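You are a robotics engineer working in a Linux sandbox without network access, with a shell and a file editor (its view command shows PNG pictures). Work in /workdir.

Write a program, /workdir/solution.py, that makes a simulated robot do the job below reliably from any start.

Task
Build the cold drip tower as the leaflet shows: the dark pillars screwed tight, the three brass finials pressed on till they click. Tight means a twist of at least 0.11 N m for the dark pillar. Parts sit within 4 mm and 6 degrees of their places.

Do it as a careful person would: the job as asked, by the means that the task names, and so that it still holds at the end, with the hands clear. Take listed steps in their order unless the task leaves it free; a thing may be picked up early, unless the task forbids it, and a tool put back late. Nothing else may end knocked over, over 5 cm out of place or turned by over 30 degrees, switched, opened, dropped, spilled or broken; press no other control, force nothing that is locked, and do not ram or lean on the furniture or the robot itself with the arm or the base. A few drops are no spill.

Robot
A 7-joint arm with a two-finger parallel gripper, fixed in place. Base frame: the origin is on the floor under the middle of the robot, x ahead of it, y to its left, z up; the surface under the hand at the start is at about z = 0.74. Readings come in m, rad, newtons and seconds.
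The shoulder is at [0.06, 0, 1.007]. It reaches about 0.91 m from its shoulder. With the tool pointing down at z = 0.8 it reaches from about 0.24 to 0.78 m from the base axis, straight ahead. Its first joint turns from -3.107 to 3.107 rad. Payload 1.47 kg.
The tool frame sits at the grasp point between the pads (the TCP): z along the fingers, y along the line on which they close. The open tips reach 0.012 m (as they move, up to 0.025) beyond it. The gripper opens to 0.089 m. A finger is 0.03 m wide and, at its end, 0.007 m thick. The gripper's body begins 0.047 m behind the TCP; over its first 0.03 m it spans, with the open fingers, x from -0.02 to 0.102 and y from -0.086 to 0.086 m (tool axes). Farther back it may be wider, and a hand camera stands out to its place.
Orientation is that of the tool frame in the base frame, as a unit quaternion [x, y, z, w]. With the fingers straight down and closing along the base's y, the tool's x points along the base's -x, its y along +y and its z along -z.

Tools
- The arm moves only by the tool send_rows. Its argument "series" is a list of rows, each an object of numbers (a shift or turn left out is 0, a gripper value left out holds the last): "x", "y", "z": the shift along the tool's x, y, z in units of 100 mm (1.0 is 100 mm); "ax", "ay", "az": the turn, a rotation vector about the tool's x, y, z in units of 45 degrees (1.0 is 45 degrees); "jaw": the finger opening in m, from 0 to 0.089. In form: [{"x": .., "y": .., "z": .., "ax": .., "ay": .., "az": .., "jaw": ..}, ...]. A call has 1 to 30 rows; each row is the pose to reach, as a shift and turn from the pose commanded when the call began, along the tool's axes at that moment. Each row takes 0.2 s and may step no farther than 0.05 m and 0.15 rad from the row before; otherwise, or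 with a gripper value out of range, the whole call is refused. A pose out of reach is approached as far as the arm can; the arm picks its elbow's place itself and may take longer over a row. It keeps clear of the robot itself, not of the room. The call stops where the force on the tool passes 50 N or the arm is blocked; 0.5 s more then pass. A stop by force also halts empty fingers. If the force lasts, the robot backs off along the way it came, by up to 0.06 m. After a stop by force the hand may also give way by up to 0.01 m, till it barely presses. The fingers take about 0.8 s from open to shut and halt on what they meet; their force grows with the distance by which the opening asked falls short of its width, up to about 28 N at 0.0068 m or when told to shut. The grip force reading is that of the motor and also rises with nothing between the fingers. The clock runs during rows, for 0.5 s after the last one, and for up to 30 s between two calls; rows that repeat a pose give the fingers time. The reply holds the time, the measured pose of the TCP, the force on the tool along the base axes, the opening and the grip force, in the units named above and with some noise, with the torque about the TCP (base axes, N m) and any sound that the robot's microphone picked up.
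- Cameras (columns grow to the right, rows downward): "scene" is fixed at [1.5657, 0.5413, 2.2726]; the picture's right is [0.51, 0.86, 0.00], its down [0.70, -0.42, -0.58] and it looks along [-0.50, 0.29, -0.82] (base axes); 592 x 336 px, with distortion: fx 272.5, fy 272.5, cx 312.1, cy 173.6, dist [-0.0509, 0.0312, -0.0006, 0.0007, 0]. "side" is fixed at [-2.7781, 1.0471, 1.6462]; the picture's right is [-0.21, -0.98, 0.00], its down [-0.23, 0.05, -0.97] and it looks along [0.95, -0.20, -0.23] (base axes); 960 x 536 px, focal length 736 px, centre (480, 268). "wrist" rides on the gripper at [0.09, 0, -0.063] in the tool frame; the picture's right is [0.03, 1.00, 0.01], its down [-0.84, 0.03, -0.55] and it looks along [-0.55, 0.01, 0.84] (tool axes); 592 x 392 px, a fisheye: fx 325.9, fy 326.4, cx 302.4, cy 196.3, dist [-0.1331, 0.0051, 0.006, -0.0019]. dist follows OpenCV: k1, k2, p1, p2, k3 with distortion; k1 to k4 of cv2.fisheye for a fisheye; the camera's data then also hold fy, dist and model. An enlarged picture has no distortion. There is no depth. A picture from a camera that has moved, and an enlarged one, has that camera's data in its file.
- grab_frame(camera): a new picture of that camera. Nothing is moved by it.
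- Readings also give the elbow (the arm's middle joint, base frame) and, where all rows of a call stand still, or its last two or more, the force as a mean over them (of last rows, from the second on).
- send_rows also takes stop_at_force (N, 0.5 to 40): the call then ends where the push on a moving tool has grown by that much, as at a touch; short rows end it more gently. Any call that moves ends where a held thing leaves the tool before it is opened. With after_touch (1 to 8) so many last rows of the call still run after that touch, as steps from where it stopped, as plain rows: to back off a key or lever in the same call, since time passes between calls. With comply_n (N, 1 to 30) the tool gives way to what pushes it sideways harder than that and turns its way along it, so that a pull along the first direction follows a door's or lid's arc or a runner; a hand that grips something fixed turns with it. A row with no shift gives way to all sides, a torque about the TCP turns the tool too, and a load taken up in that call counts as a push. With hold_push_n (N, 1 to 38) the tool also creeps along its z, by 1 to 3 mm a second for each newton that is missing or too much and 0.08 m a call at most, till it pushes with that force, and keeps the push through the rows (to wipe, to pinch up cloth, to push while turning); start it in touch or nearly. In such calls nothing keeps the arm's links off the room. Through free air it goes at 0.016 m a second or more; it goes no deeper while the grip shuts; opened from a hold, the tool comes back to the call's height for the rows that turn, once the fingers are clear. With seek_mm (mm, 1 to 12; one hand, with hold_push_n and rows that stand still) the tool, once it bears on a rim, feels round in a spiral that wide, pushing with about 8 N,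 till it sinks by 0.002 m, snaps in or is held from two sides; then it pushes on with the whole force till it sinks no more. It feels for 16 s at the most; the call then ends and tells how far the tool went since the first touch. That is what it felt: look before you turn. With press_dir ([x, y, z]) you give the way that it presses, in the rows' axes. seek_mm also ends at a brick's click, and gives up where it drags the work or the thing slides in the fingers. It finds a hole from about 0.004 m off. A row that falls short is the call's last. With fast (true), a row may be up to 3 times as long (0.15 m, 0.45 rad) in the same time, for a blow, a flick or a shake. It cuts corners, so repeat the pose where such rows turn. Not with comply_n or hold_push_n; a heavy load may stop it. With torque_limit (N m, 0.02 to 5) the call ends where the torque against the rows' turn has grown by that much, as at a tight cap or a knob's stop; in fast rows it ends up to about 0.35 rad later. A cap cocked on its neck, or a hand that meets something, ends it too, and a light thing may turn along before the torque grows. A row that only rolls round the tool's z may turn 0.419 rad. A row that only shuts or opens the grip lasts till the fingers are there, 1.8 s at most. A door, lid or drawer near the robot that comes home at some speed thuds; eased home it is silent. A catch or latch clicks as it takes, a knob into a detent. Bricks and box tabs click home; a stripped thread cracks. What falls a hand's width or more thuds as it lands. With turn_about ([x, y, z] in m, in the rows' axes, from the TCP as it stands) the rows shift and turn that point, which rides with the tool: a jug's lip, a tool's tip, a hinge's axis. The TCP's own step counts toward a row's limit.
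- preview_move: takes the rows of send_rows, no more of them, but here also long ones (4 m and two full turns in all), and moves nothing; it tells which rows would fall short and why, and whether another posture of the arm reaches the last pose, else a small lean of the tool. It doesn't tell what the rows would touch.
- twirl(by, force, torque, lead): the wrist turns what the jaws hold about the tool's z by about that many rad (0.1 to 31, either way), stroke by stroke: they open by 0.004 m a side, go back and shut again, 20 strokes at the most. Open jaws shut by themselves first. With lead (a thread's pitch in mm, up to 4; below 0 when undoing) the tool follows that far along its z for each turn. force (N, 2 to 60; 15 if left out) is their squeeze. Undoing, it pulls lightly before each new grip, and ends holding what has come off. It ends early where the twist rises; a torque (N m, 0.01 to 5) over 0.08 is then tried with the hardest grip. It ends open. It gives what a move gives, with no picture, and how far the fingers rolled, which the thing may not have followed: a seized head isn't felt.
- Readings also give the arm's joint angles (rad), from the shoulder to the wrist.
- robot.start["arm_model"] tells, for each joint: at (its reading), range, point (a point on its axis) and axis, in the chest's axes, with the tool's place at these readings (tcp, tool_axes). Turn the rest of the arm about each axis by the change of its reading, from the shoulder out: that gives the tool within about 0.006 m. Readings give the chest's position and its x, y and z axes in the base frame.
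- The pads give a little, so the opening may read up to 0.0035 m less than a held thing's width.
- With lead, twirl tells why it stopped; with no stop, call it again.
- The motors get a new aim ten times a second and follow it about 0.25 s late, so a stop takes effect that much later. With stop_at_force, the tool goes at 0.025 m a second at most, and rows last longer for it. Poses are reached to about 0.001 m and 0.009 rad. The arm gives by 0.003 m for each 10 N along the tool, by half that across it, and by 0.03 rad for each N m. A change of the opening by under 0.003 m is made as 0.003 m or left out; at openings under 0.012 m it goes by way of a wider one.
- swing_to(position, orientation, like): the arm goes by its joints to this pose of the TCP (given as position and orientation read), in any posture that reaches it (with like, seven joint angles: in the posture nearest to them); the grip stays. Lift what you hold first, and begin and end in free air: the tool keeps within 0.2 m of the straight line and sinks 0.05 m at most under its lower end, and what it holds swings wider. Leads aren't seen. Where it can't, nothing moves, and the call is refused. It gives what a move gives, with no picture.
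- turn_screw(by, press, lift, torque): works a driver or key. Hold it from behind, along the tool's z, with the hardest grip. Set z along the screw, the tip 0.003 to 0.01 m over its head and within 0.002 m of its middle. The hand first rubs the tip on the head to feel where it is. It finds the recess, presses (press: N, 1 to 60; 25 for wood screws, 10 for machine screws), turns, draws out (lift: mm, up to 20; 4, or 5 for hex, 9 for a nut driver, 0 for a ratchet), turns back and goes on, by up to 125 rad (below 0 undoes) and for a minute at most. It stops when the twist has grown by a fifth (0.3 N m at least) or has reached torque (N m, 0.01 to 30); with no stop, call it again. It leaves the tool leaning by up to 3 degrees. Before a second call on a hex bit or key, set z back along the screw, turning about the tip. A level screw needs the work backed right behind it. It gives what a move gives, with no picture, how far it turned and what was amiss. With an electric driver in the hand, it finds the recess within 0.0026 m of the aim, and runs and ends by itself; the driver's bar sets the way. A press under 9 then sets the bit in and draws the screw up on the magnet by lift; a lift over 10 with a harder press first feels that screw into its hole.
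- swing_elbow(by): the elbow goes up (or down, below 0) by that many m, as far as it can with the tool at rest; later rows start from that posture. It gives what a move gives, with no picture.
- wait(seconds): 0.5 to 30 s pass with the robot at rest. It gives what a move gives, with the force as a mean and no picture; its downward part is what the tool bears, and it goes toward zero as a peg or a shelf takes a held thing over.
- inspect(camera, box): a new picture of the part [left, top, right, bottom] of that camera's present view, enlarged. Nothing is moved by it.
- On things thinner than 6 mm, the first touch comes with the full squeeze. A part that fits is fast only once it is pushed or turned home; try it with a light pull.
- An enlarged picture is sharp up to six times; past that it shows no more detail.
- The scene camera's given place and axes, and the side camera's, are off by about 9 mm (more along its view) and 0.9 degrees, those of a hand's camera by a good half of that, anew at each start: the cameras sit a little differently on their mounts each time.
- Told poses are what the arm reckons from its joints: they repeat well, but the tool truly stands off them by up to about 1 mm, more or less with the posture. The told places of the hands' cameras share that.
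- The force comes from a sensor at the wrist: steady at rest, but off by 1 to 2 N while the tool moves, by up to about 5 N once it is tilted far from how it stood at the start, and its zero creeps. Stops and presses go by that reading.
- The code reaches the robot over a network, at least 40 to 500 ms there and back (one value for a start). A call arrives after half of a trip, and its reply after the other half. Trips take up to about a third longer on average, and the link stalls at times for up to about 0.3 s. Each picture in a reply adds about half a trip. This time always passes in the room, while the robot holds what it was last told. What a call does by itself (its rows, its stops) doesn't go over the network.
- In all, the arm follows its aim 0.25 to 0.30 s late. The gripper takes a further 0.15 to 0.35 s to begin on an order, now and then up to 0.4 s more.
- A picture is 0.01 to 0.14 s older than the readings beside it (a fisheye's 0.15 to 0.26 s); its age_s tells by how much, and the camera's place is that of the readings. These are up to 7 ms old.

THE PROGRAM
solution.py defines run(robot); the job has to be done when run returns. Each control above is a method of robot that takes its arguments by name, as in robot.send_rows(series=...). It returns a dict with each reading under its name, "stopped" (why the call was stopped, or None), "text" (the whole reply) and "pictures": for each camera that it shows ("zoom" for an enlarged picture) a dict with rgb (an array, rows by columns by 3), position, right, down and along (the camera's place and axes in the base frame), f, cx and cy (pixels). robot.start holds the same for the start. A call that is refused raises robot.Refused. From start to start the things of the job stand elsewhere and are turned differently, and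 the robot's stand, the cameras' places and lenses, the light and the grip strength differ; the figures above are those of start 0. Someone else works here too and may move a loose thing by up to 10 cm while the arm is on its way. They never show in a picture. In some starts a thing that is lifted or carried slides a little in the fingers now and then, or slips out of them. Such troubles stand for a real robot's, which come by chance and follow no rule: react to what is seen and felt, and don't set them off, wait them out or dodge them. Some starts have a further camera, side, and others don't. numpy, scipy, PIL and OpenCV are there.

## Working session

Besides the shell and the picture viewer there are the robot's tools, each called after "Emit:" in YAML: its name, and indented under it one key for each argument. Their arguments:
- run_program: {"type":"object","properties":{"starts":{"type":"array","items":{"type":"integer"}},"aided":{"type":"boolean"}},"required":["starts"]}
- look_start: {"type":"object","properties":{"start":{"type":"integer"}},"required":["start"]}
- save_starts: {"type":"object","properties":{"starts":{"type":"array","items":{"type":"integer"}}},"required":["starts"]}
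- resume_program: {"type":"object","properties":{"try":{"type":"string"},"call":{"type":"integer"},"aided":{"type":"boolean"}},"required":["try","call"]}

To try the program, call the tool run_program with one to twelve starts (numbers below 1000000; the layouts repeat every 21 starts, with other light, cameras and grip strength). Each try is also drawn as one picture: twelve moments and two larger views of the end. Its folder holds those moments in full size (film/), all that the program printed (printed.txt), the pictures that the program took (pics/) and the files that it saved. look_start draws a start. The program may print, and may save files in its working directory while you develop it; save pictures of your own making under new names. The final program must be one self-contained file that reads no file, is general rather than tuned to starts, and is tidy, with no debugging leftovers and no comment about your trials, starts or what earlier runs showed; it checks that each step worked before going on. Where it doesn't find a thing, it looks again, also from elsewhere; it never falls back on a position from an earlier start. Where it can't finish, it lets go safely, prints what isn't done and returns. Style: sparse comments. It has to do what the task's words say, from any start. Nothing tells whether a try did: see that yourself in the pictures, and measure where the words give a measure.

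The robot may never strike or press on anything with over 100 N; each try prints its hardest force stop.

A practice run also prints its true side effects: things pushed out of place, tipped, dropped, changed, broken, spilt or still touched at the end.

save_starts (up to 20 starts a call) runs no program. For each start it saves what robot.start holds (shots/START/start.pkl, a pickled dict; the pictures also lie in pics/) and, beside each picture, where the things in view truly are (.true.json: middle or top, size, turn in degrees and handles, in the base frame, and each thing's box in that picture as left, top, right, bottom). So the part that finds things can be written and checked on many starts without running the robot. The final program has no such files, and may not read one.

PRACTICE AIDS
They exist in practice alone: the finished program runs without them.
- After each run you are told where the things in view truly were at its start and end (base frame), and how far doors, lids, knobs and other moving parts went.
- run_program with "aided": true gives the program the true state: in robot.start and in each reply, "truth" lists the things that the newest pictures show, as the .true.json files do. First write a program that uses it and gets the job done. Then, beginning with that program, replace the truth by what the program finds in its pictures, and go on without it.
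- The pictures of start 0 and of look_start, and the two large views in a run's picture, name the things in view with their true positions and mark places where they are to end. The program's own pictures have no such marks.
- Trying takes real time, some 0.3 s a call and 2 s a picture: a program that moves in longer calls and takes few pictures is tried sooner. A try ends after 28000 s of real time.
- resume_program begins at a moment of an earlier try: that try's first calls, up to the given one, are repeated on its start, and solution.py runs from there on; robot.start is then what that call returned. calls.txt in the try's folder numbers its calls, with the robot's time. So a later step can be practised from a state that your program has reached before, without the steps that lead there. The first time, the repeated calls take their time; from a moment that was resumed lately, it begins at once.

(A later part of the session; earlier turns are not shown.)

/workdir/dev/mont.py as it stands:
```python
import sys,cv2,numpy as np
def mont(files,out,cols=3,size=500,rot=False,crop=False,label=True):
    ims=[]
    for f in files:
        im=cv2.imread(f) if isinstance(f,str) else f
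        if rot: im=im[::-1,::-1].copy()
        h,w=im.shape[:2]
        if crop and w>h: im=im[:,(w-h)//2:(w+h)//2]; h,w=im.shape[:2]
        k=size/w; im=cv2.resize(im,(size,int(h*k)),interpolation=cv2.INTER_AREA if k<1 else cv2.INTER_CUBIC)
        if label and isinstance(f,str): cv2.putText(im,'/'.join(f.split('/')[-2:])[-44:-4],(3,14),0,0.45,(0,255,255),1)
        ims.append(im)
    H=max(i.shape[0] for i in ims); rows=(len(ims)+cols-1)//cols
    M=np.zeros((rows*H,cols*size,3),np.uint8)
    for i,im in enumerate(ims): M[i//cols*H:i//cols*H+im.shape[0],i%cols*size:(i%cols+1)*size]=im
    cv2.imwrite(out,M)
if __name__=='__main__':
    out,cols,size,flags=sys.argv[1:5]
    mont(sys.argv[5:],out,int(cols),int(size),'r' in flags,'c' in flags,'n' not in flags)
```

```bash
cd /workdir && cat src/50_eye.py
```

```text
# ---------------------------------------------------------------- finding things

class Eye:
    def __init__(self, hand):
        self.hand, self.robot, self.room, self.arm = hand, hand.robot, hand.room, hand.arm
        self.mount = np.zeros(6)
        self.neutral = 0.0         # the warmth of the table's colour
        self.rejected = []
        picture, (origin, axes) = self.robot.start["pictures"]["wrist"], hand.pose
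        on_tool = {name: np.array(picture[name]) @ axes for name in ("right", "down", "along")}
        self.lens = View({**picture, **on_tool, "position": (picture["position"] - origin) @ axes}, self.mount)

    def view(self, picture):
        view, finger = View(picture, self.mount), finger_balls(self.hand.opening)
        for side in (-1, 1):
            view.hide(self.hand.pose[0] + (finger_corners(self.hand.opening) * [1, side, 1]) @ self.hand.pose[1].T)
            for ball in carried(finger[-3:] * [1, side, 1, 1], self.hand.pose):
                view.hide(ball[:3] + ball[3] * spokes(12, unit(view.origin - ball[:3])))
        return view

    def frame(self):
        return self.view(self.robot.grab_frame(camera="wrist")["pictures"]["wrist"])

    def zoom(self, parts, margin=0.02):
        balls = np.vstack([part.seen_from(self.hand.pose).balls() for part in parts])
        balls = balls[self.lens.facing(balls[:, :3])]
        if not len(balls):
            return self.frame()
        pixels = self.lens.project(balls[:, :3])
        spread = ((balls[:, 3] + margin) / self.lens.pixel_size(balls[:, :3]))[:, None]
        rows, columns = self.lens.clear.shape
        limits = np.array([[0.15 * columns, 0], [0.85 * columns, rows]])
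        low, high = np.clip([(pixels - spread).min(0), (pixels + spread).max(0)], *limits)
        middle = np.clip((low + high) / 2, limits[0] + 60, limits[1] - 60)
        box = np.r_[np.minimum(low, middle - 60), np.maximum(high, middle + 60)]
        return self.view(self.robot.inspect(camera="wrist", box=box.tolist())["pictures"]["zoom"])

    def viewpoint(self, point, distance, roll=0.0, lean=0.0, aside=0.0):
        axes = tool_axes(self.arm.azimuth(point) + roll, lean)
        return point - axes @ (self.lens.origin + self.lens.axes @ unit(np.array([aside, -0.2, 1])) * distance), axes

    def go(self, pose):
        """Tries to bring the open hand to this viewpoint."""
        if not self.hand.fits(pose, OPEN):
            return False
        self.hand.travel(pose, OPEN)
        return True

    def sweep(self, azimuths, radius, height):
        """Frames of the table from straight above."""
        pitch = angle_between(self.lens.axes[:, 2], UP) + 0.05
        if abs(self.arm.azimuth(self.hand.pose[0]) - azimuths[-1]) < abs(azimuths[-1] - azimuths[0]) / 2:
            azimuths = azimuths[::-1]
        views = []
        for azimuth in azimuths:
            axes = tool_axes(azimuth, pitch)
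            camera = at_height(self.arm.shoulder + radius * heading(azimuth), self.room.table + height)
            if self.go((camera - axes @ self.lens.origin, axes)):
                views.append(self.frame())
        return views

    def survey(self):
        """Finds the base, sets the camera right by it, and takes stock of the kit."""
        room = self.room
        room.fixtures, room.loose = [post(room.table * UP, 0.3, 2)], []
        for azimuths in (np.arange(-70, 111, 20), np.arange(-160, 161, 16)):
            views = self.sweep(np.radians(azimuths), 0.52, 0.48)
            base = self.find_base(views)
            if base:
                break
        else:
            raise Trouble("the base is not to be seen")
        room.fixtures = [post(room.table * UP, 0.19, 2)] + leaflet_cylinders(stereo_points(views), room.table)
        sights = self.sight_inserts(base, [(0.42, 0, 0.4, 0), (0.36, 0, 0.2, 0.35), (0.36, 0, 0.2, -0.35),
                                           (0.35, 1.5, 0.5, 0), (0.36, 2.1, 0, 0), (0.35, -1.5, 0.5, 0)])
        base = self.calibrate(base, sights)
        views += self.sweep(self.arm.azimuth(base.foot) + np.radians(np.arange(-45, 66, 22)), 0.6, 0.45)
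        self.take_stock(views)
        points = stereo_points(views)
        room.fixtures = leaflet_cylinders(points, room.table)
        room.fixtures += self.clutter(points)
        sights += self.sight_inserts(base, [(0.24, -2.1, 0, 0), (0.22, -1, 0.2, 0), (0.21, 0, 0, 0),
                                            (0.22, 1, 0.2, 0), (0.24, 2.1, 0, 0)])
        self.calibrate(base, sights)

    def find_base(self, views):
        self.neutral = np.percentile([view.warmth[150:300, 200:400] for view in views], 25)
        shifts = disc(0.8, 5 * MM)
        guesses = [Part(BASE, size * MM, at_height(self.arm.shoulder, self.room.table)) for size in (0.91, 0.97, 1.03, 1.09)]
        found = search(guesses, views, shifts[norm(shifts) > 0.25], 8 * MM, self.neutral)
        return found[0] if found and found[0].score > 0.4 else None

    def sight_inserts(self, base, viewpoints):
        """Views of the base, each with the arm's joints and the pixels of the three inserts."""
        sights = []
        for viewpoint in viewpoints:
            if not self.go(self.viewpoint(base.top, *viewpoint)):
                continue
            views = [self.zoom([base], 0.012)]
            guesses = [Part(BASE, base.size * scale, base.foot) for scale in np.arange(0.92, 1.09, 0.02)]
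            seen = search(guesses, views, disc(0.026, 2 * MM), 3 * MM)[0]
            seen = refine(seen, views, [5 * MM, 5 * MM, 0.01, 0.01, 0.01, 0], 3 * MM)
            seen = refine(spin_to_holes(seen, views), views, [3 * MM, 3 * MM, 5 * MM, 0.01, 0.01, 0.03])
            if seen.score > 0.6:
                inserts = [refine(Part(INSERT, seen.size, place, seen.axes), views, [MM, MM, 0, 0, 0, 0], MM).foot
                           for place in seen.pillar_places(28)]
                sights.append((views[0], self.hand.joints, views[0].project(np.array(inserts)), seen))
        return sights

    def calibrate(self, base, sights):
        """Solves for the camera's mount, the base's place and the kit's scale, allowing for joint errors."""
        if len(sights) < 3:
            raise Trouble("the base is not seen well enough")

        def misses(state):
            inserts, errors = state[6:9] + state[9] * heading(state[10] + THIRDS), []
            for view, joints, pixels, _ in sights:
                view.remount(state[:6])
                (told, _, told_axes), (true, _, true_axes) = self.arm.forward(joints), self.arm.forward(joints + state[11:])
                skew = true_axes @ told_axes.T
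                view.origin, view.axes = true[-1] + skew @ (view.origin - told[-1]), skew @ view.axes
                error = min((np.roll(pixels, k, 0) - view.project(inserts) for k in range(3)), key=np.linalg.norm)
                errors.append(error * view.pixel_size(state[6:9]))
            return np.r_[np.ravel(errors) / (0.15 * MM), state[:6] / 0.008, state[11:] / 0.0012]

        spin = bearing(sights[0][3].axes[:, 0])
        state = np.r_[self.mount, base.at(28), PITCH_RADIUS * base.size, spin, np.zeros(7)]
        state = least_squares(misses, state, x_scale=0.01).x
        if np.std(misses(state)) > 4:
            raise Trouble("the views of the base do not agree")
        size = state[9] / PITCH_RADIUS
        base = Part(BASE, size, state[6:9] - 28 * size * UP, turn(state[10] * UP))
        for part in self.room.loose:
            part.size, part.foot = size, part.foot + (base.foot[2] - self.room.table) * UP
        self.mount, self.room.table, self.room.tower = state[:6], base.foot[2], [base]
        self.lens.remount(self.mount)
        return base

    def clutter(self, points):
        """Posts for whatever stands on the table besides the parts."""
        room, known = self.room, self.room.cylinders()
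        points = np.array([point for point in points
                           if point[2] < room.table + 0.3 and clearance(np.r_[point, 0], known) > 0.035])
        posts = [post(at_height(point, room.table), point[2] - room.table + 0.01, 0.015)
                 for point in points if (norm(points - point) < 0.025).sum() > 3]
        for part in room.loose:
            if part.kind in (DARK, PALE, CUP) and not part.lying:
                posts.append(post(at_height(part.foot, room.table), 20 * part.size, 0.045))
            if part.kind is CUP and not part.lying:
                posts.append(post(at_height(part.foot, room.table), 57 * part.size, 27 * part.size))
        return posts

    def resting_ways(self, kind, height, lying):
        """The part as it may rest this high over the table, with its middle over the origin."""
        size, table = self.room.tower[0].size, self.room.table
        if not lying:
            return [Part(kind, size, (table + height * size) * UP)]
        count, tilt = (16, 1.5) if kind is FINIAL else (48, np.pi / 2)
        middle = (table + (height + kind.radius - 0.4) * size) * UP
        turns = [turn(angle * UP) @ turn(tilt * EY) for angle in np.arange(count) * 2 * np.pi / count]
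        return [Part(kind, size, middle - kind.height / 2 * size * axes[:, 2], axes) for axes in turns]

    def places(self, middle, radius):
        places = at_height(middle, 0) + disc(radius, 3 * MM)
        reach = norm((places - self.arm.shoulder)[:, :2])
        aside = wrap(self.arm.azimuth(places) - self.arm.azimuth(self.room.tower[0].foot))
        return places[(reach > 0.2) & (reach < 0.92) & (np.abs(aside) < 1.45)]

    def take_stock(self, views):
        for view in views:
            view.remount(self.mount)
        places = self.places(self.room.tower[0].foot, 0.72)
        for kind in KIT:
            guesses = self.resting_ways(kind, kind.rest, kind is FINIAL)
            self.room.loose += self.candidates(guesses, views, places, kind.count + 4)[:kind.count]

    def seek(self, kind, views, places):
        """Looks for one more part of this kind, which may have fallen over; tells whether it is seen."""
        found = []
        for way in dict.fromkeys([(kind.rest, kind is FINIAL), (0, True), (0, False), (10, True), (20, True), (28, True)]):
            if not found or found[0].score < 0.58:
                found += self.candidates(self.resting_ways(kind, *way), views, places, 4)
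                found.sort(key=lambda part: -part.score)
        self.room.loose[:0] = found[:1]
        return bool(found)

    def seek_near(self, part):
        azimuth, radius = self.arm.azimuth(part.middle), norm((part.middle - self.arm.shoulder)[:2])
        views = self.sweep(azimuth + np.linspace(-0.2, 0.2, 5) / radius, np.clip(radius, 0.42, 0.66), 0.42)
        return self.seek(part.kind, views, self.places(part.middle, 0.18))

    def find(self, kind):
        """A loose part of this kind; the whole table is searched anew when none is known."""
        room, base = self.room, self.room.tower[0]
        azimuths = self.arm.azimuth(base.foot) + np.radians(np.arange(-64, 81, 16))
        searches = (self.seek(kind, self.sweep(azimuths, radius, height), self.places(base.foot, 0.8))
                    for radius, height in ((0.55, 0.48), (0.42, 0.58), (0.66, 0.42)))
        if not any(part.kind is kind for part in room.loose) and not any(searches):
            raise Trouble(f"no {kind.name} is to be seen")
        return next(part for part in room.loose if part.kind is kind)

    def candidates(self, guesses, views, places, count):
        """The likeliest parts at these places that are none of the known ones, the best first."""
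        kind, found = guesses[0].kind, []
        places = places[self.unoccupied(guesses[0], places)]
        if kind is FINIAL:
            views = [view.silhouettes(at_height(view.origin, self.room.table), self.neutral) for view in views]
        views = [view.without(self.room.tower[1:]) for view in views]
        for part in search(guesses, views, places, 4 * MM, self.neutral, count):
            nearest = sorted(views, key=lambda view: norm(view.origin - part.middle))[:4]
            part = refine(part, nearest, self.slack(part), 3 * MM)
            tint = tint_scores(part, views, part.foot[None], self.neutral)[0]
            part.score = edge_scores(part, views, part.foot[None], 2 * MM)[0] * min(1, tint / 0.7)
            if kind in (DARK, PALE) and not part.lying and (shade(part, nearest) < -0.3) != (kind is DARK):
                part.score *= 0.7
            part.score *= 0.6 ** sum(other.kind is kind and norm(other.middle - part.middle) < 0.015 for other in self.rejected)
            found.append(part)
        return sorted((part for part in found if part.score > 0.3), key=lambda part: -part.score)

    def unoccupied(self, part, shifts, itself=None):
        """For each shift, whether the part would be clear of the known parts there."""
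        free = np.ones(len(shifts), bool)
        for other in self.room.loose + self.room.tower:
            if other is not itself:
                near = np.flatnonzero(norm(part.middle + shifts - other.middle) < 0.2)
                balls = np.c_[part.middle + shifts[near], np.full(len(near), 0.65 * part.radius)]
                free[near] &= gaps(balls, other.cylinders()) > 0
        return free

    @staticmethod
    def slack(part):
        """How far a loose part may be off its resting way."""
        if part.kind is SHELF or part.lying and part.kind is not FINIAL:
            return [5 * MM, 5 * MM, 5 * MM, 0.1, 0.1, 0.03 + 0.1 * part.lying]
        return [4 * MM, 4 * MM, 0.1 * MM, 0.002, 0.002, 0.2 * part.lying]

    def confirm(self, part):
        """Looks closely at a loose part below the hand; gives it as it is seen, or None."""
        views = [self.zoom([part], 0.025)]
        guesses = [part]
        if part.kind is FINIAL:
            views = [views[0].silhouettes(part.middle, np.percentile(views[0].warmth, 30))]
        if part.lying:
            guesses = [part.nudged(np.r_[0, 0, 0, angle * UP]) for angle in np.arange(24) * np.pi / 12]
        fits = []
        for guess in [part] + search(guesses, views, disc(0.022, MM), 1.5 * MM):
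            if part.kind is SHELF:
                guess = spin_to_holes(refine(guess, views, self.slack(part), 6 * MM), views)
            fits.append(refine(guess, views, self.slack(part)))
        seen = max(fits, key=lambda fit: fit.score)
        sure = seen.score > (0.8 if part.kind is FINIAL else 0.6)
        return seen if sure and self.unoccupied(seen, np.zeros((1, 3)), part)[0] else None

    def measure(self, part, tilt=0.0005):
        """Looks closely at a part of the tower; gives it as it is seen about its place, or None."""
        tower, held = self.room.tower, self.hand.held
        covers = [other for other in tower if other.foot[2] > part.foot[2] + 5 * MM and other.top[2] > part.top[2]]
        views = [self.zoom([part], 0.01).without(covers + ([held.carried(self.hand.pose)] if held else []))]
        slack = [3 * MM, 3 * MM, 0.05 * MM, tilt, tilt, 0.05 * bool(part.kind.holes)]
        guesses = [part] + search([part], views, disc(0.012, MM), 1.5 * MM)
        fits = [refine(guess, views, slack) for guess in guesses]
        seen = fits[1] if fits[1].score > fits[0].score + 0.1 else fits[0]
        return seen if seen.score > 0.5 else None

    def track(self):
        """Sets the whole tower right by its topmost plate."""
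        seen = self.measure(self.room.plate)
        if not seen:
            raise Trouble("the tower is not where it was")
        self.room.move_tower(seen)

    def check_tower(self):
        """Looks down at the tower, which may have been shifted or turned."""
        plate = self.room.plate
        if not any(self.go(self.viewpoint(plate.top, distance, 0, lean)) for distance in (0.3, 0.36) for lean in (0, 0.3, 0.6)):
            raise Trouble("the tower cannot be looked at")
        views = [self.frame()]
        seen = search([plate], views, disc(0.14, 2 * MM), 3 * MM)[0]
        seen = refine(seen, views, [3 * MM, 3 * MM, 0, 0, 0, 0], 3 * MM)
        pillars = [part for part in self.room.tower if part.kind in (DARK, PALE)]
        if pillars:
            angles = np.radians(np.arange(-180, 180))
            turns = turn(angles[:, None] * UP)
            fits = [edge_scores(part, views, seen.foot + turns @ (part.foot - plate.foot), 2 * MM) for part in pillars]
            seen.axes = turns[np.argmax(np.mean(fits, 0) - 0.03 * np.abs(angles))] @ plate.axes
        if seen.score > 0.45:
            self.room.move_tower(seen if pillars else spin_to_holes(seen, views))
        self.track()

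    def measure_held(self):
        """Sees how the part sits in the fingers, where it may have slid or swung."""
        hand = self.hand
        part, axes = hand.held.carried(hand.pose), hand.pose[1]
        views = [self.zoom([part], 0.012)]
        slack = [MM, 0.5 * MM, MM, 0.004, 0.02, 0.03 * (part.kind is SHELF)]
        seen = refine(part, views, slack, frame=axes)
        if seen.score < 0.75:
            pivot = part.at(part.kind.grip[1])
            swings = [turn(angle * axes[:, 1]) for angle in np.arange(-0.3, 0.31, 0.03)]
            swung = [part.placed(pivot + swing @ (part.foot - pivot), swing @ part.axes) for swing in swings]
            slides = [MM * (down * -UP + across * np.cross(UP, axes[:, 1])) for down in range(-4, 42) for across in range(-8, 9)]
            other = refine(search(swung, views, np.array(slides), 1.5 * MM)[0], views, slack, frame=axes)
            seen = other if other.score > seen.score + 0.12 else seen
        if seen.score > 0.45:
            hand.held = seen.seen_from(hand.pose)
```

```bash
cd /workdir && cat src/60_build.py
```

```text
# ---------------------------------------------------------------- building

SPINS = np.arange(36) * np.pi / 18
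TIGHT = 0.15


@dataclass(eq=False)
class Seat:
    """Where a part belongs: on these parts of the tower, with its foot at this height of the first."""
    kind: Kind
    on: list
    height: float
    hole: int = None

    def target(self):
        first = self.on[0]
        if self.hole is not None:
            return Part(self.kind, first.size, first.pillar_places(self.height)[self.hole])
        studs = np.array([part.top for part in self.on])
        middle = studs.mean(0)
        spin = np.angle(np.exp(3j * bearing(studs - middle)).sum()) / 3
        return Part(self.kind, first.size, at_height(middle, first.at(self.height)[2]), turn(spin * UP))


def pose_for(part, held, spin=0.0):
    """The pose of the tool that has the held part where this one is."""
    axes = part.axes @ turn(spin * UP) @ held.axes.T
    return part.foot - axes @ held.foot, axes


def grips(part):
    """Ways to hold the part, in the tool frame, each with its cost."""
    _, height, floor = part.kind.grip
    for lean in (0, 0.15, -0.15, 0.3, -0.3, 0.45, -0.45, 0.6):
        spare = part.at(height)[2] - part.at(floor)[2]
        if part.lying:
            spare = part.radius - 1.5 * MM
        depth = np.clip((spare - 15 * MM * abs(np.sin(lean))) / np.cos(lean), 4 * MM, 14 * MM)
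        axes = tool_axes(0.0, lean + (part.tilt if part.lying else 0)).T
        point = np.array([-5 * MM * (part.kind is FINIAL), 0, fingertip(part.width) - depth])
        for side in (-1, 1) if part.kind is SHELF else (0,):
            foot = point + side * (part.radius - part.width / 2) * EY - height * part.size * axes[:, 2]
            yield 3 * abs(lean) + 0.3 * (lean < 0), part.placed(foot, axes)


class Builder:
    def __init__(self, robot):
        self.robot, self.room = robot, Room()
        self.hand = Hand(robot, self.room)
        self.eye = Eye(self.hand)
        self.origin = None         # the held part as it lay
        self.missing = None        # a part that is no longer where it was
        self.favoured = 0.0        # the roll of the hand that is liked best
        self.vacant = []           # places on the table that parts were taken from

    def best_pose(self, part, held, spins, opening, rise):
        """The cost and pose of the tool that suit best to hold the part in its place, or None."""
        hand, others = self.hand, self.room.cylinders(without=part)
        balls, options = np.vstack([hand_balls(opening), hand_balls(held.width)]), []
        for spin in spins:
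            pose = pose_for(part, held, spin)
            there = carried(balls, pose)
            if clearance(there, others) > -MM:
                room = [clearance(carried(balls, shifted(pose, lift * UP)), others[1:]) for lift in (0, 0.015)]
                roll = hand.arm.to_polar(pose)[3]
                options.append((0.15 * (roll - self.favoured) ** 2 + sum(np.exp(-np.array(room) / (6 * MM))), pose))
        for cost, pose in sorted(options, key=lambda option: option[0]):
            if next(hand.exits(pose, np.vstack([balls, held.balls()]), others, rise), None):
                return cost, pose
        return None

    def seat_pose(self, target, held, spins=None):
        spins = spins or (THIRDS if target.kind is SHELF else SPINS)
        return self.best_pose(target, held, spins, held.width + 0.012, target.entry + 0.025)

    def plan_grip(self, part, target=None):
        """The best pose of the tool to take the part such that it can be brought to the target, or None."""
        best, spins = (np.inf, None), SPINS
        if part.lying:
            spins = np.arctan2(part.axes[2, 1], part.axes[2, 0]) + np.array([np.pi] if target else [np.pi, 0])
        for cost, held in grips(part):
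            taking = cost < best[0] and self.best_pose(part, held, spins, part.width + 0.016, 0.05)
            putting = taking and (self.seat_pose(target, part.seen_from(taking[1])) if target else taking)
            if putting and cost + taking[0] + putting[0] < best[0]:
                best = cost + taking[0] + putting[0], taking[1]
        return best[1]

    def hover(self, pose, least, opening=None):
        """Goes to the lowest free pose at least so far above this one, or else as high as the arm reaches."""
        for rise in np.r_[least + np.arange(0, 0.2, 0.01), np.arange(least, 0, -0.01)]:
            if self.hand.fits(shifted(pose, rise * UP), opening):
                return self.hand.travel(shifted(pose, rise * UP), opening)
        raise Trouble("there is no room for the hand")

    def look_down_on(self, part, pose):
        self.hover(pose, part.top[2] - pose[0][2] + (0.13 if part.kind is SHELF else 0.07), OPEN)

    def locate(self, part, target):
        """Goes over a loose part and sees just where it lies."""
        for _ in range(4):
            pose = self.plan_grip(part, target) or self.plan_grip(part)
            if pose:
                self.look_down_on(part, pose)
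            seen = pose and self.eye.confirm(part)
            if not seen:
                self.room.loose.remove(part)
                self.eye.rejected.append(part)
                self.missing = part
                raise Trouble(f"no {part.kind.name} can be taken where one seemed to be")
            moved = norm(seen.foot - part.foot)
            part.update(seen)
            if moved < 6 * MM:
                return

    def grasp(self, part, pose):
        hand, above = self.hand, UP if part.lying else part.axis
        rise = (part.top - pose[0]) @ above + fingertip(part.width) + 5 * MM + part.radius * part.lying
        self.hover(pose, max(rise, hand.aim[0][2] - pose[0][2]), part.width + 0.016)
        hand.settle(shifted(pose, rise * above))
        if hand.feel(-rise * above) and (hand.pose[0] - pose[0]) @ above > 2.5 * MM:
            raise Trouble(f"a finger met something on the way to the {part.kind.name}")
        hand.grip(0)
        if not -5 * MM < hand.opening - part.width < 2 * MM:
            hand.grip(max(part.width, hand.opening) + 0.016)
            raise Trouble(f"the fingers did not close on the {part.kind.name}")
        hand.clamp = hand.opening

    def pick(self, target):
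        hand, part = self.hand, self.eye.find(target.kind)
        self.locate(part, target)
        direct = self.plan_grip(part, target)
        pose = direct or self.plan_grip(part)
        if not pose:
            raise Trouble(f"the {part.kind.name} cannot be gripped where it is")
        self.grasp(part, pose)
        hand.held, self.origin = part.seen_from(pose), part
        self.room.loose.remove(part)
        if hand.feel(0.03 * (UP if part.lying else part.axis), 8, 5 * MM):
            hand.line(pose)
            self.release()
            self.eye.rejected.append(part)
            raise Trouble(f"what looked like the {part.kind.name} does not come up")
        if not direct:
            self.lay_anew(target)
            raise Trouble(f"the {part.kind.name} had to be laid anew")
        if part.kind.rest == 0:
            self.vacant.append(part.middle)

    def lay_anew(self, target):
        """Lays the held part down where, and turned so that, a grip brings it to the target."""
        part = self.origin
        for place, angle in itertools.product(self.vacant[:3] + [part.middle], SPINS[::4]):
            laid = part.nudged(np.r_[at_height(place - part.middle, 0), angle * UP])
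            if self.seat_pose(laid, self.hand.held, [0]) and self.plan_grip(laid, target):
                part = laid
                break
        self.lay_down(part)

    def lay_down(self, part):
        if norm(self.hand.held.carried(self.hand.pose).foot - part.foot) > 0.02:
            self.bring(part, [0])
        self.lower(part)
        self.room.loose.append(part)
        self.release()

    def bring(self, target, spins=None):
        """Carries the held part over its place and sees how it sits in the fingers by now."""
        plan = self.seat_pose(target, self.hand.held, spins)
        if not plan:
            raise Trouble(f"the place of the {target.kind.name} is out of reach")
        self.hover(plan[1], target.entry + 0.04)
        self.eye.measure_held()

    def aligned(self, target):
        """The pose next to the present one that has the held part at the target."""
        now = self.hand.held.carried(self.hand.pose)
        spin = bearing(turn_onto(now.axis, target.axis) @ now.axes[:, 0] @ target.axes)
        return pose_for(target, self.hand.held, spin - wrap(spin, THIRDS[1]) * (target.kind is SHELF))

    def lower(self, target):
        """Lowers the held part until it is felt to sit; where it lands on a rim, it is tried a little aside."""
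        hand, entry, seated = self.hand, target.entry, target.kind.proud * target.size + 2 * MM
        for offset in np.vstack([np.zeros(3), 1.2 * MM * spokes(4), 2.4 * MM * spokes(7)]):
            pose = self.aligned(target)
            hand.settle(shifted(pose, offset + (entry + 4 * MM) * UP), hand.held.foot)
            start = hand.aim
            for force in (4, 8, 14, 20):
                hand.feel((pose[0][2] - hand.pose[0][2] - (3 + 0.4 * force) * MM) * UP, force, 2 * MM)
                short = hand.pose[0][2] - pose[0][2]
                if short < seated:
                    return
                if short > entry - 2 * MM:
                    break
            hand.line(shifted(start, 0.01 * UP), 8 * MM)
            self.eye.measure_held()
        raise Trouble(f"the {target.kind.name} does not go into its place")

    def release(self):
        hand = self.hand
        hand.held = None
        hand.grip(max(hand.opening, hand.clamp + 0.012))
        hand.line(shifted(hand.aim, 0.02 * UP), 0.01)

    def put(self, seat):
        """Sets the held part into its seat and adds it to the tower; the fingers stay round it."""
        hand, eye, support = self.hand, self.eye, seat.on[0]
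        self.bring(seat.target())
        if seat.kind is not SHELF:
            eye.track()
            if support.kind in (TUBE, GLOBE) and (seen := eye.measure(support)) and norm(seen.foot - support.foot) < 3 * MM:
                support.update(seen)
        target, hand.sounds = seat.target(), ""
        self.lower(target)
        part = hand.held.carried(hand.pose)
        self.room.tower.append(target.placed(at_height(part.foot, target.foot[2]), turn_onto(part.axis, UP) @ part.axes))
        hand.held = None

    def secure(self, part):
        """Fastens the newest part of the tower as its kind needs, lets go, and checks it."""
        hand, eye = self.hand, self.eye
        if part.kind is DARK:
            self.screw(part)
        self.release()
        if part.kind is FINIAL:
            if self.press(part):
                return
        else:
            self.look_down_on(part, hand.aim)
            for roll in (None, 1.2, -1.2):
                if roll is None or any(eye.go(eye.viewpoint(part.top, 0.22, roll, lean)) for lean in (0, 0.3, 0.6)):
                    seen = eye.measure(part)
                    if seen and norm(seen.foot - part.foot) < 3.5 * MM:
                        return part.update(seen)
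        raise RuntimeError(f"the {part.kind.name} is not seen in its place")

    def screw(self, pillar):
        """Screws a dark pillar in, held from straight above."""
        hand, rolled = self.hand, 0.0
        if abs(hand.opening - pillar.width) > 4 * MM or angle_between(hand.pose[1][:, 2], -UP) > 0.025:
            self.release()
            plan = self.best_pose(pillar, next(grips(pillar))[1], SPINS, pillar.width + 0.016, 0.05)
            if not plan:
                raise Trouble("a dark pillar cannot be reached from above")
            self.grasp(pillar.placed(pillar.at(4)), shifted(plan[1], 4 * pillar.size * UP))
        for _ in range(3):
            hand.note(self.robot.twirl(by=22, force=15, torque=TIGHT, lead=1.25))
            rolled += hand.reading["fingers rolled"]
            if "torque" in str(hand.reading["stopped"]):
                return
        raise Trouble("a dark pillar does not come tight")

    def press(self, finial):
        """Presses a finial home with the side of the shut fingers until it is heard to snap."""
        hand, axes = self.hand, tool_axes(0.0, np.pi / 2).T
        under = finial.placed(np.array([-15, 0, 12]) * MM - FINIAL.height * finial.size * axes[:, 2], axes)
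        plan = self.best_pose(finial, under, SPINS, 0, 0.02)
        if not plan:
            raise Trouble("a finial cannot be reached to press it")
        hand.travel(shifted(plan[1], 0.025 * UP), 0)
        hand.grip(0)
        hand.settle(shifted(plan[1], 8 * MM * UP))
        touched = hand.feel(-14 * MM * UP, step=2 * MM)
        for force in (12, 20, 28, 38, 38):
            if touched and not hand.snapped:
                hand.follow([hand.aim] * 6, hold_push_n=force, press_dir=(-UP @ hand.aim[1]).tolist())
        hand.line(shifted(hand.aim, 0.04 * UP), 8 * MM)
        hand.aim = hand.pose
        if touched and not hand.snapped:
            raise Trouble("a finial does not click")
        return touched

    def check_studs(self, seat):
        """Measures the pillars that are to carry a shelf, looking in between two of them."""
        eye, target = self.eye, seat.target()
        roll = wrap(bearing(target.axes[:, 0]) + np.pi - self.hand.arm.azimuth(target.foot), THIRDS[1])
        if any(eye.go(eye.viewpoint(target.foot, 0.23, roll, lean)) for lean in (0, 0.2, 0.4)):
            for pillar in seat.on:
                seen = eye.measure(pillar, tilt=0.015 if pillar.kind is PALE else 0.002)
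                if seen and seen.score > 0.7:
                    pillar.update(seen)

    def recover(self):
        """After a trouble: empties the hand, then looks for what is missing, or else at the tower."""
        hand, eye = self.hand, self.eye
        if hand.held:
            hand.clamp = 0
            hand.grip(0)
            hand.clamp = hand.opening
            if hand.opening > 4 * MM:
                eye.measure_held()
                self.lay_down(self.origin)
            else:
                self.missing = hand.held.carried(hand.pose)
        self.release()
        if self.missing:
            part, self.missing = self.missing, None
            eye.seek_near(part)
        else:
            eye.check_tower()

    def install(self, seat):
        hand, tower, step = self.hand, self.room.tower, len(self.room.tower)
        for attempt, self.favoured in enumerate((0, 0, 0, 0.8, -0.8, 0, 1.6, -1.6)):
            try:
                if attempt:
                    self.recover()
                if len(tower) == step:
                    if hand.twisted:
                        hand.unwind()
                    if seat.kind is SHELF:
                        self.check_studs(seat)
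                    self.pick(seat.target())
                    self.put(seat)
                return self.secure(tower[-1])
            except (Trouble, self.robot.Refused) as trouble:
                reason = trouble
        raise Trouble(reason)

    def placed(self, kind):
        return [part for part in self.room.tower if part.kind is kind]

    def next_seat(self):
        """The next step of the leaflet."""
        placed = self.placed
        steps = [(DARK, placed(BASE), 18, hole) for hole in range(3)]
        steps += [(CARAFE, placed(BASE), 28), (SHELF, placed(DARK), 118),
                  (TUBE, placed(SHELF)[:1], -2), (BASKET, placed(TUBE), 25)]
        steps += [(PALE, placed(SHELF)[:1], 10, hole) for hole in range(3)] + [(SHELF, placed(PALE), 130)]
        steps += [(FINIAL, placed(SHELF)[1:], 10, hole) for hole in range(3)]
        steps += [(CUP, placed(SHELF)[1:], -24), (GLOBE, placed(CUP), 37), (COVER, placed(GLOBE), 96)]
        return next((Seat(*step) for step in steps[len(self.room.tower) - 1:]), None)

    def build(self):
        self.hand.unwind()
        self.eye.survey()
        while seat := self.next_seat():
            self.install(seat)
        self.hand.unwind()


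def run(robot):
    Builder(robot).build()
```

```bash
cd /workdir && cat dev/hooks.py dev/mk.sh dev/sm.py dev/ln.sh dev/pic.py dev/ed.py dev/rp.py
```

```text
# ======== practice hooks
import pickle, time, traceback, os
np.set_printoptions(suppress=True, linewidth=200)
_f = lambda v, k=1e3, n=1: str(np.round(np.asarray(v, float) * k, n).tolist()).replace(' ', '')
class _Robot:
    def __init__(s, r): s.r = r; s.start = r.start; s.Refused = r.Refused; s.n = 0; s.truth = r.start.get('truth'); s.log = open('log.txt', 'w')
    def __getattr__(s, name):
        def call(**k):
            s.n += 1
            r = getattr(s.r, name)(**k)
            if r.get('truth'): s.truth = r['truth']
            who = '>'.join(f.name for f in traceback.extract_stack()[:-1] if f.name in _NAMES)[-44:]
            if name == 'preview_move' and ('short by' in r['text']): _say('  preview', s.n, r['text'][:160])
            if 'position' in r:
                std = ('time_s', 'position', 'orientation', 'force', 'torque', 'grip_', 'joint', 'elbow', 'chest', 'mean force', 'truth')
                extra = ' '.join(l for l in r['text'].split('\n') if not l.startswith(std))
                opts = {a: b for a, b in k.items() if a not in ('series', 'press_dir', 'position', 'orientation', 'like')}
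                print(f"#{s.n} {r['time_s']:.0f}s {who} {name if name != 'send_rows' else len(k['series'])} {opts or ''} p{_f(r['position'])} F{_f(r.get('mean force', r['force']), 1)} T{_f(r['torque'], 1, 2)} w{r['grip_width']*1e3:.1f} q{_f(r['joint angles'], 1)} {extra[:260]}", file=s.log, flush=True)
                if name in ('twirl', 'swing_to') or 'heard' in extra or 'reach' in extra or (r['stopped'] and 'stop_at_force' not in k): _say('  ' + name, s.n, k.get('hold_push_n', ''), _f(r['force'], 1), extra[:120])
            return r
        return call
_NAMES = {n for c in (Builder, Eye, Hand) for n in vars(c)} - {'build', 'install', 'follow', 'line'}
_R = None
def _say(*a):
    print(*a, file=_R.log, flush=True)
def _draw(v, parts, name):
    im = np.asarray(v.picture['rgb'])[..., ::-1].copy(); im[v.clear < 0.5, 0] = 120
    for p in parts:
        for u in outline(p, v, 3)[0][0]:
            if abs(u).max() < 5000: cv2.circle(im, tuple(int(x) for x in np.round(u * 8)), 7, (255, 0, 255), -1, cv2.LINE_AA, 3)
    cv2.imwrite(f'v{_R.n:04d}_{name}.jpg', im)
def _wrap(cls, name, after):
    old = getattr(cls, name)
    def new(self, *a, **k):
        pre = copy.deepcopy(a[0].foot) if a and isinstance(a[0], Part) else copy.copy(getattr(getattr(self, 'hand', None), 'held', None))
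        r = old(self, *a, **k); after(self, r, pre, *a); return r
    setattr(cls, name, new)
def _view(s, v, pre, p):
    s.last = v
    q = dict(p); q['rgb'] = cv2.imencode('.png', p['rgb'])[1]
    pickle.dump(dict(q, pose=s.hand.pose, jaw=s.hand.opening, q=s.hand.joints, mount=s.mount, state=_state(s.room, s, s.hand)), open(f'p{_R.n:04d}.pkl', 'wb'))
_short = lambda p: p.kind.name.split()[0 if 'pillar' in p.kind.name else -1]
_last = [0]; _refine = refine
def refine(*a, **k):
    r = _refine(*a, **k); _last[0] = r.score; return r
def _seek(s, r, pre, *a):
    p = s.room.loose[0] if r else None; _say('  seek', _R.n, p and (_short(p), round(float(p.score), 2), _f(p.middle, 1e3, 0), _f(p.axis, 1, 2)))
def _confirm(s, r, pre, p, *a):
    _draw(s.last, [r or p], 'see_' + _short(p)); _say('  confirm', _R.n, _short(p), r and (round(float(r.score), 2), _f(r.middle), 'moved', _f(r.foot - pre), 'axis', _f(r.axis, 1, 3)))
def _measure(s, r, pre, p, *a):
    r, p = bool(r), r or p.placed(p.foot, score=_last[0])
    _draw(s.last, [p], 'tower_' + _short(p)); _say('  measure', _R.n, _short(p), r, round(float(p.score), 2), _f(p.foot), 'moved', _f(p.foot - pre), 'axis', _f(p.axis[:2], 1, 3), 'spin', _f(bearing(p.axes[:, 0]), 57.3))
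def _held(s, r, pre, *a):
    h = s.hand.held; _draw(s.last, [h.carried(s.hand.pose)], 'held_' + _short(h)); _say('  held', _R.n, _short(h), round(float(h.score), 2), 'foot moved', _f(h.foot - pre.foot), 'turned', _f(turn_of(h.axes @ pre.axes.T), 1, 3))
def _stock(s, r, pre, *a):
    _say('  stock', [(_short(p), round(float(p.score), 2), _f(p.middle[:2], 1e3, 0)) for p in s.room.loose])
def _cal(s, r, pre, *a):
    _say('  cal', len(a[1]), _f(s.mount), 'base', _f(r.foot), round(r.size * 1e3, 4))
_P = lambda p: p and (p.kind.name, p.size, p.foot, p.axes, p.score)
_K = {k.name: k for k in KIT + [BASE]}
_U = lambda t: t and Part(_K[t[0]], *t[1:])
def _state(room, eye, hand):
    return dict(table=room.table, fixtures=room.fixtures, loose=[_P(p) for p in room.loose], tower=[_P(p) for p in room.tower], mount=eye.mount, neutral=eye.neutral, held=_P(hand.held), aim=hand.aim, n=_R.n)
for _n, _a in (('view', _view), ('confirm', _confirm), ('measure', _measure), ('measure_held', _held), ('take_stock', _stock), ('seek', _seek), ('calibrate', _cal)): _wrap(Eye, _n, _a)
_al = Builder.aligned
def _aligned(s, t):
    s.hand.goal = _al(s, t); return s.hand.goal
Builder.aligned = _aligned
_feel = Hand.feel
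def _felt(s, *a, **k):
    r = _feel(s, *a, **k)
    if traceback.extract_stack()[-2].name == 'lower': _say('  lowered', _R.n, r, _f(s.pose[0] - s.goal[0]), 'F', _f(s.reading['force'], 1))
    return r
Hand.feel = _felt
_init = Trouble.__init__
def _trouble(s, *a): _init(s, *a); _say('  TROUBLE', _R.n, *a)
Trouble.__init__ = _trouble
class _Stop(BaseException): pass
_install = Builder.install
def _inst(s, seat):
    k = len(s.room.tower)
    pickle.dump(_state(s.room, s.eye, s.hand), open(f'state{k}.pkl', 'wb')); _say(f'STEP {k} {seat.kind.name} after call {_R.n} cpu {time.process_time():.0f}')
    if k > _LAST: raise _Stop
    return _install(s, seat)
Builder.install = _inst
_run = run
def run(robot):
    global _R
    _R = _Robot(robot)
    try:
        if _RESUME:
            st = pickle.load(open(_RESUME, 'rb')); first = pickle.load(open(os.path.dirname(_RESUME) + '/start.pkl', 'rb')); now = _R.start; _R.start = first
            pickle.dump(first, open('start.pkl', 'wb'))
            def survey(eye):
                room, hand = eye.room, eye.hand; hand.note(now); _R.n = st['n']
                room.table, room.fixtures, room.loose, room.tower = st['table'], st['fixtures'], [_U(p) for p in st['loose']], [_U(p) for p in st['tower']]
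                eye.mount, eye.neutral, hand.held, hand.aim = st['mount'], st['neutral'], _U(st['held']), st['aim']; eye.lens.remount(eye.mount); Hand.unwind = unwind
            unwind = Hand.unwind; Hand.unwind = lambda s: None; Eye.survey = survey
        else:
            pickle.dump(dict(robot.start), open('start.pkl', 'wb'))
        _run(_R); _say('END', _R.n)
    except _Stop: pass
    except Exception: _say(traceback.format_exc()); print(traceback.format_exc().splitlines()[-1])
#!/bin/bash
# mk.sh LAST [try step]
cd /workdir
R=None; [ -n "$2" ] && R="'/workdir/runs/$2/state$3.pkl'" && grep "^STEP $3 " runs/$2/log.txt
( cat src/*.py; echo; echo "_LAST=$1; _RESUME=$R"; cat dev/hooks.py ) > solution.py && python3 -c "exec(open('solution.py').read())"
import sys,glob,re
# compact summary of logs: one token group per step
for r in sys.argv[1:]:
  for d in sorted(glob.glob(f'/workdir/runs/{r}*')):
    out=[]
    try: L=open(d+'/log.txt').read().split('\n')
    except FileNotFoundError: continue
    for l in L:
        w=l.replace("'",'').replace('(',' ').replace(', ',' ').split()
        if not w or l[0]=='#': continue
        if w[0]=='STEP': out.append(f'|{w[1]}'+(w[2] if w[3]=='pillar' else w[w.index("after")-1])[:3])
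        elif w[0]=='confirm': out.append('c'+w[3].lstrip('0') if w[3]=='None' or float(w[3])<0.7 else '')
        elif w[0]=='held':
            mv=max(abs(x) for x in eval(w[6])); out.append(f'h{w[1]}:{w[3]}/{mv}' if float(w[3])<0.7 or mv>2.5 else '')
        elif w[0]=='measure':
            mv=max(abs(x) for x in eval(w[7])); out.append(f'm{w[1]}{w[2][:3]}:{w[3][0]}{w[4]}/{mv}' if (w[3]=='False' and w[2]!='cup') or 0<float(w[4])<0.6 or mv>2.2 else '')
        elif w[0]=='lowered': out.append(str(eval(w[3])[2]))
        elif w[0]=='twirl':
            m=re.search(r'rolled: (\S+)',l); out.append('tw'+(f'{float(m[1]):.1f}' if m else '?')+('!' if 'torque asked' in l else '['+l.split('stopped:')[1]+']' if 'stopped' in l else ''))
        elif w[0]=='swing_to': out.append('U')
        elif w[0]=='cal': out.append('s'+w[-1])
        elif w[0]=='stock': out.append('stock')
        elif w[0]=='preview': out.append('P'+w[1] if 'short by' in l else '')
        elif w[0]=='send_rows' and 'heard' in l: out.append(l.split('heard: ')[1][:30]+'@'+(w[2] if w[2][0]!='[' else '#'+w[1]))
        elif w[0] in('seek','TROUBLE','END','send_rows') or re.match(r'\S*(Error|Trouble|Refused)',l): out.append('<'+l.strip()[:110]+'>')
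    print(d.split('/')[-1],' '.join(o for o in out if o),'\n')
#!/bin/bash
# ln.sh run from to [width]: all log lines between two calls
awk -v a=$2 -v b=$3 '/^#/{n=substr($1,2)+0} n>=a && n<=b' /workdir/runs/$1/log.txt | sed "s/'//g; s/, / /g; s/ T\[[^]]*\]//; s/look_down_on>hover>//; s/>go_along//; s/stopped in row \([0-9]*\): the force on the tool changed.*/touch\1/; s/stop_at_force: //" | cut -c1-${4:-170}
import sys,glob,pickle,cv2
sys.path.insert(0,'/workdir/dev')
from mont import mont
# pic.py cols size run:call ...   (overlay if there is one, else the raw picture)
ims=[]
for a in sys.argv[3:]:
    if ':' in a: r,a=a.split(':')
    n=int(a); d=glob.glob(f'/workdir/runs/{r}')[0]; f=glob.glob(f'{d}/v{n:04d}*')
    if not f: n=max(k for k in [int(x[-8:-4]) for x in glob.glob(f'{d}/p*.pkl')] if k<=n)
    im=cv2.imread(f[-1]) if f else cv2.imdecode(pickle.load(open(f'{d}/p{n:04d}.pkl','rb'))['rgb'],1)[...,::-1].copy()
    h,w=im.shape[:2]
    if h>w: im=cv2.copyMakeBorder(im,0,0,0,h-w,0)
    cv2.putText(im,f'{r} {n}',(4,22),0,0.8,(0,255,255),2); ims.append(im)
mont(ims,'/tmp/a.png',int(sys.argv[1]),int(sys.argv[2]))
def edit(p, *pairs):
    import glob
    p=glob.glob(f'/workdir/src/*{p}.py')[0] if '/' not in p else p
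    s=open(p).read()
    for a,b in pairs:
        if isinstance(a,tuple):
            i=s.index(a[0]); j=s.index(a[1],i) if a[1] else len(s); s=s[:i]+b+s[j:]
        else:
            assert s.count(a)==1,(s.count(a),a); s=s.replace(a,b)
    open(p,'w').write(s)
exec(open('/workdir/dev/off.py').read())
_U=lambda t:t and Part(KINDS[t[0]],*t[1:]); _say=print
_f = lambda v, k=1e3, n=1: str(np.round(np.asarray(v, float) * k, n).tolist()).replace(' ', '')
def rdir(run): return sorted(glob.glob(f'/workdir/runs/{run}')+glob.glob(f'/workdir/runs/{run}_*'))[0]
def builder(run,st):
    class R: start=pickle.load(open(rdir(run)+'/start.pkl','rb'))
    if isinstance(st,int): st=pickle.load(open(rdir(run)+f'/state{st}.pkl','rb'))
    b=Builder(R); room,eye,hand=b.room,b.eye,b.hand
    room.table, room.fixtures, room.loose, room.tower = st['table'], st['fixtures'], [_U(p) for p in st['loose']], [_U(p) for p in st['tower']]
    eye.mount, eye.neutral, hand.held, hand.aim = st['mount'], st['neutral'], _U(st['held']), st['aim']; eye.lens.remount(eye.mount); hand.pose=hand.aim
    return b
def replay(run,n):
    p=pickle.load(open(rdir(run)+f'/p{n:04d}.pkl','rb')); p['rgb']=cv2.imdecode(p['rgb'],1); b=builder(run,p['state'])
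    b.hand.pose,b.hand.opening,b.hand.joints=p['pose'],p['jaw'],p['q']; b.v=b.eye.view(p); b.eye.zoom=lambda *a,**k:b.v; b.eye.frame=lambda:b.v
    return b
```

```bash
cd /workdir && ls runs/021_start2 | head -20; ls runs/019*/ | grep -v '^[pv][0-9]' ; ls runs; cat dev/off.py dev/lay.py; python3 dev/lay.py; du -sh runs; df -h . | tail -1
```

```text
calls.txt
film
film.png
log.txt
p0006.pkl
p0009.pkl
p0012.pkl
p0015.pkl
p0018.pkl
p0021.pkl
p0024.pkl
p0027.pkl
p0030.pkl
p0033.pkl
p0036.pkl
p0039.pkl
p0042.pkl
p0045.pkl
p0048.pkl
p0052.pkl
calls.txt
film
film.png
log.txt
pics
printed.txt
solution.py
start.pkl
state17.pkl
003_start1
004_start1
005_start1
006_start0
006_start1
007_start1
008_start1
009_start3
010_start2
010_start3
011_start13
011_start16
011_start18
011_start2
011_start20
011_start25
011_start29
011_start3
011_start30
011_start35
011_start6
011_start7
012_start3
013_start3
014_start3
015_start3
016_start3
017_start3
018_start3
019_start3
020_start15
020_start18
020_start2
020_start9
021_start15
021_start18
021_start2
021_start9
import pickle,glob,sys,time,json,os
sys.path.insert(0,'/workdir/dev')
for f in sorted(glob.glob('/workdir/src/*.py')): exec(compile(open(f).read(),f,'exec'))
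from mont import mont
np.set_printoptions(suppress=True,linewidth=200)
def load(path):
    D=pickle.load(open(path,'rb'))
    for p in D['pics'].values(): p['rgb']=cv2.imdecode(p['rgb'],1)
    return D
def mkview(p,mount=np.zeros(6)):
    v=View(p,mount); b=finger_balls(p['jaw']); b=np.vstack([b,b*[1,-1,1,1]]); b[:,:3]=p['pose'][0]+b[:,:3]@p['pose'][1].T; b[:,3]+=0.003; v.hide(b); v.joints=np.array(p['q']); return v
def draw(v,parts,k=1):
    im=np.asarray(v.picture['rgb'])[...,::-1].copy(); im[v.clear<0.5]//=2; im[v.clear<0.5,0]+=60
    im=cv2.resize(im,None,fx=k,fy=k,interpolation=cv2.INTER_CUBIC)
    for p in parts:
        px=(outline(p,v,3)[0][0]+0.5)*k-0.5
        for u in px:
            if abs(u).max()<5000: cv2.circle(im,tuple(int(x) for x in np.round(u*8)),6,(255,0,255),-1,cv2.LINE_AA,3)
    return im
KINDS={k.name:k for k in [BASE,DARK,PALE,CARAFE,SHELF,TUBE,BASKET,CUP,GLOBE,COVER,FINIAL]}
import json,glob,numpy as np,sys
for k in range(21):
    T={}
    for f in glob.glob(f'shots/{k}/**/*.true.json',recursive=True):
        d=json.load(open(f))
        things=d if isinstance(d,list) else d.get('things',d)
        for t in things:
            if 'centre' in t: T[(t['name'],tuple(np.round(t['centre'],3)))]=t
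    r=lambda t:round(float(np.hypot(t['centre'][0]-0.06,t['centre'][1])),2)
    b=[t for (n,_),t in T.items() if n=='tower base'][0]
    print(k,'s',round(b['size'][0]/0.178,2),'base',r(b),'dark',sorted(r(t) for (n,_),t in T.items() if n=='dark pillar'),'cup',[r(t) for (n,_),t in T.items() if 'cup' in n])
0 s 0.96 base 0.44 dark [0.52, 0.55, 0.58] cup [0.65]
1 s 0.95 base 0.5 dark [0.56, 0.61, 0.66] cup [0.74]
2 s 1.03 base 0.39 dark [0.55, 0.58, 0.61] cup [0.69]
3 s 1.09 base 0.58 dark [0.6, 0.64, 0.69] cup [0.77]
4 s 1.06 base 0.52 dark [0.58, 0.62, 0.67] cup [0.76]
5 s 0.97 base 0.55 dark [0.46, 0.51, 0.56] cup [0.64]
6 s 0.94 base 0.53 dark [0.59, 0.6, 0.61] cup [0.65]
7 s 0.97 base 0.52 dark [0.56, 0.61, 0.66] cup [0.74]
8 s 1.04 base 0.49 dark [0.49, 0.53, 0.56] cup [0.64]
9 s 0.94 base 0.52 dark [0.62, 0.63, 0.66] cup [0.72]
10 s 1.07 base 0.43 dark [0.47, 0.51, 0.56] cup [0.64]
11 s 1.08 base 0.52 dark [0.58, 0.6, 0.62] cup [0.69]
12 s 1.07 base 0.45 dark [0.59, 0.64, 0.68] cup [0.77]
13 s 1.09 base 0.52 dark [0.65, 0.66, 0.67] cup [0.73]
14 s 1.06 base 0.46 dark [0.55, 0.56, 0.58] cup [0.64]
15 s 1.09 base 0.36 dark [0.56, 0.57, 0.57] cup [0.62]
16 s 0.97 base 0.39 dark [0.59, 0.63, 0.67] cup [0.75]
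17 s 1.02 base 0.47 dark [0.48, 0.51, 0.54] cup [0.62]
18 s 0.94 base 0.48 dark [0.64, 0.69, 0.75] cup [0.83]
19 s 1.06 base 0.44 dark [0.56, 0.58, 0.6] cup [0.67]
20 s 0.97 base 0.49 dark [0.51, 0.55, 0.59] cup [0.66]
1.4G	runs
/dev/vda        252G  3.0G   79G   4% /
```

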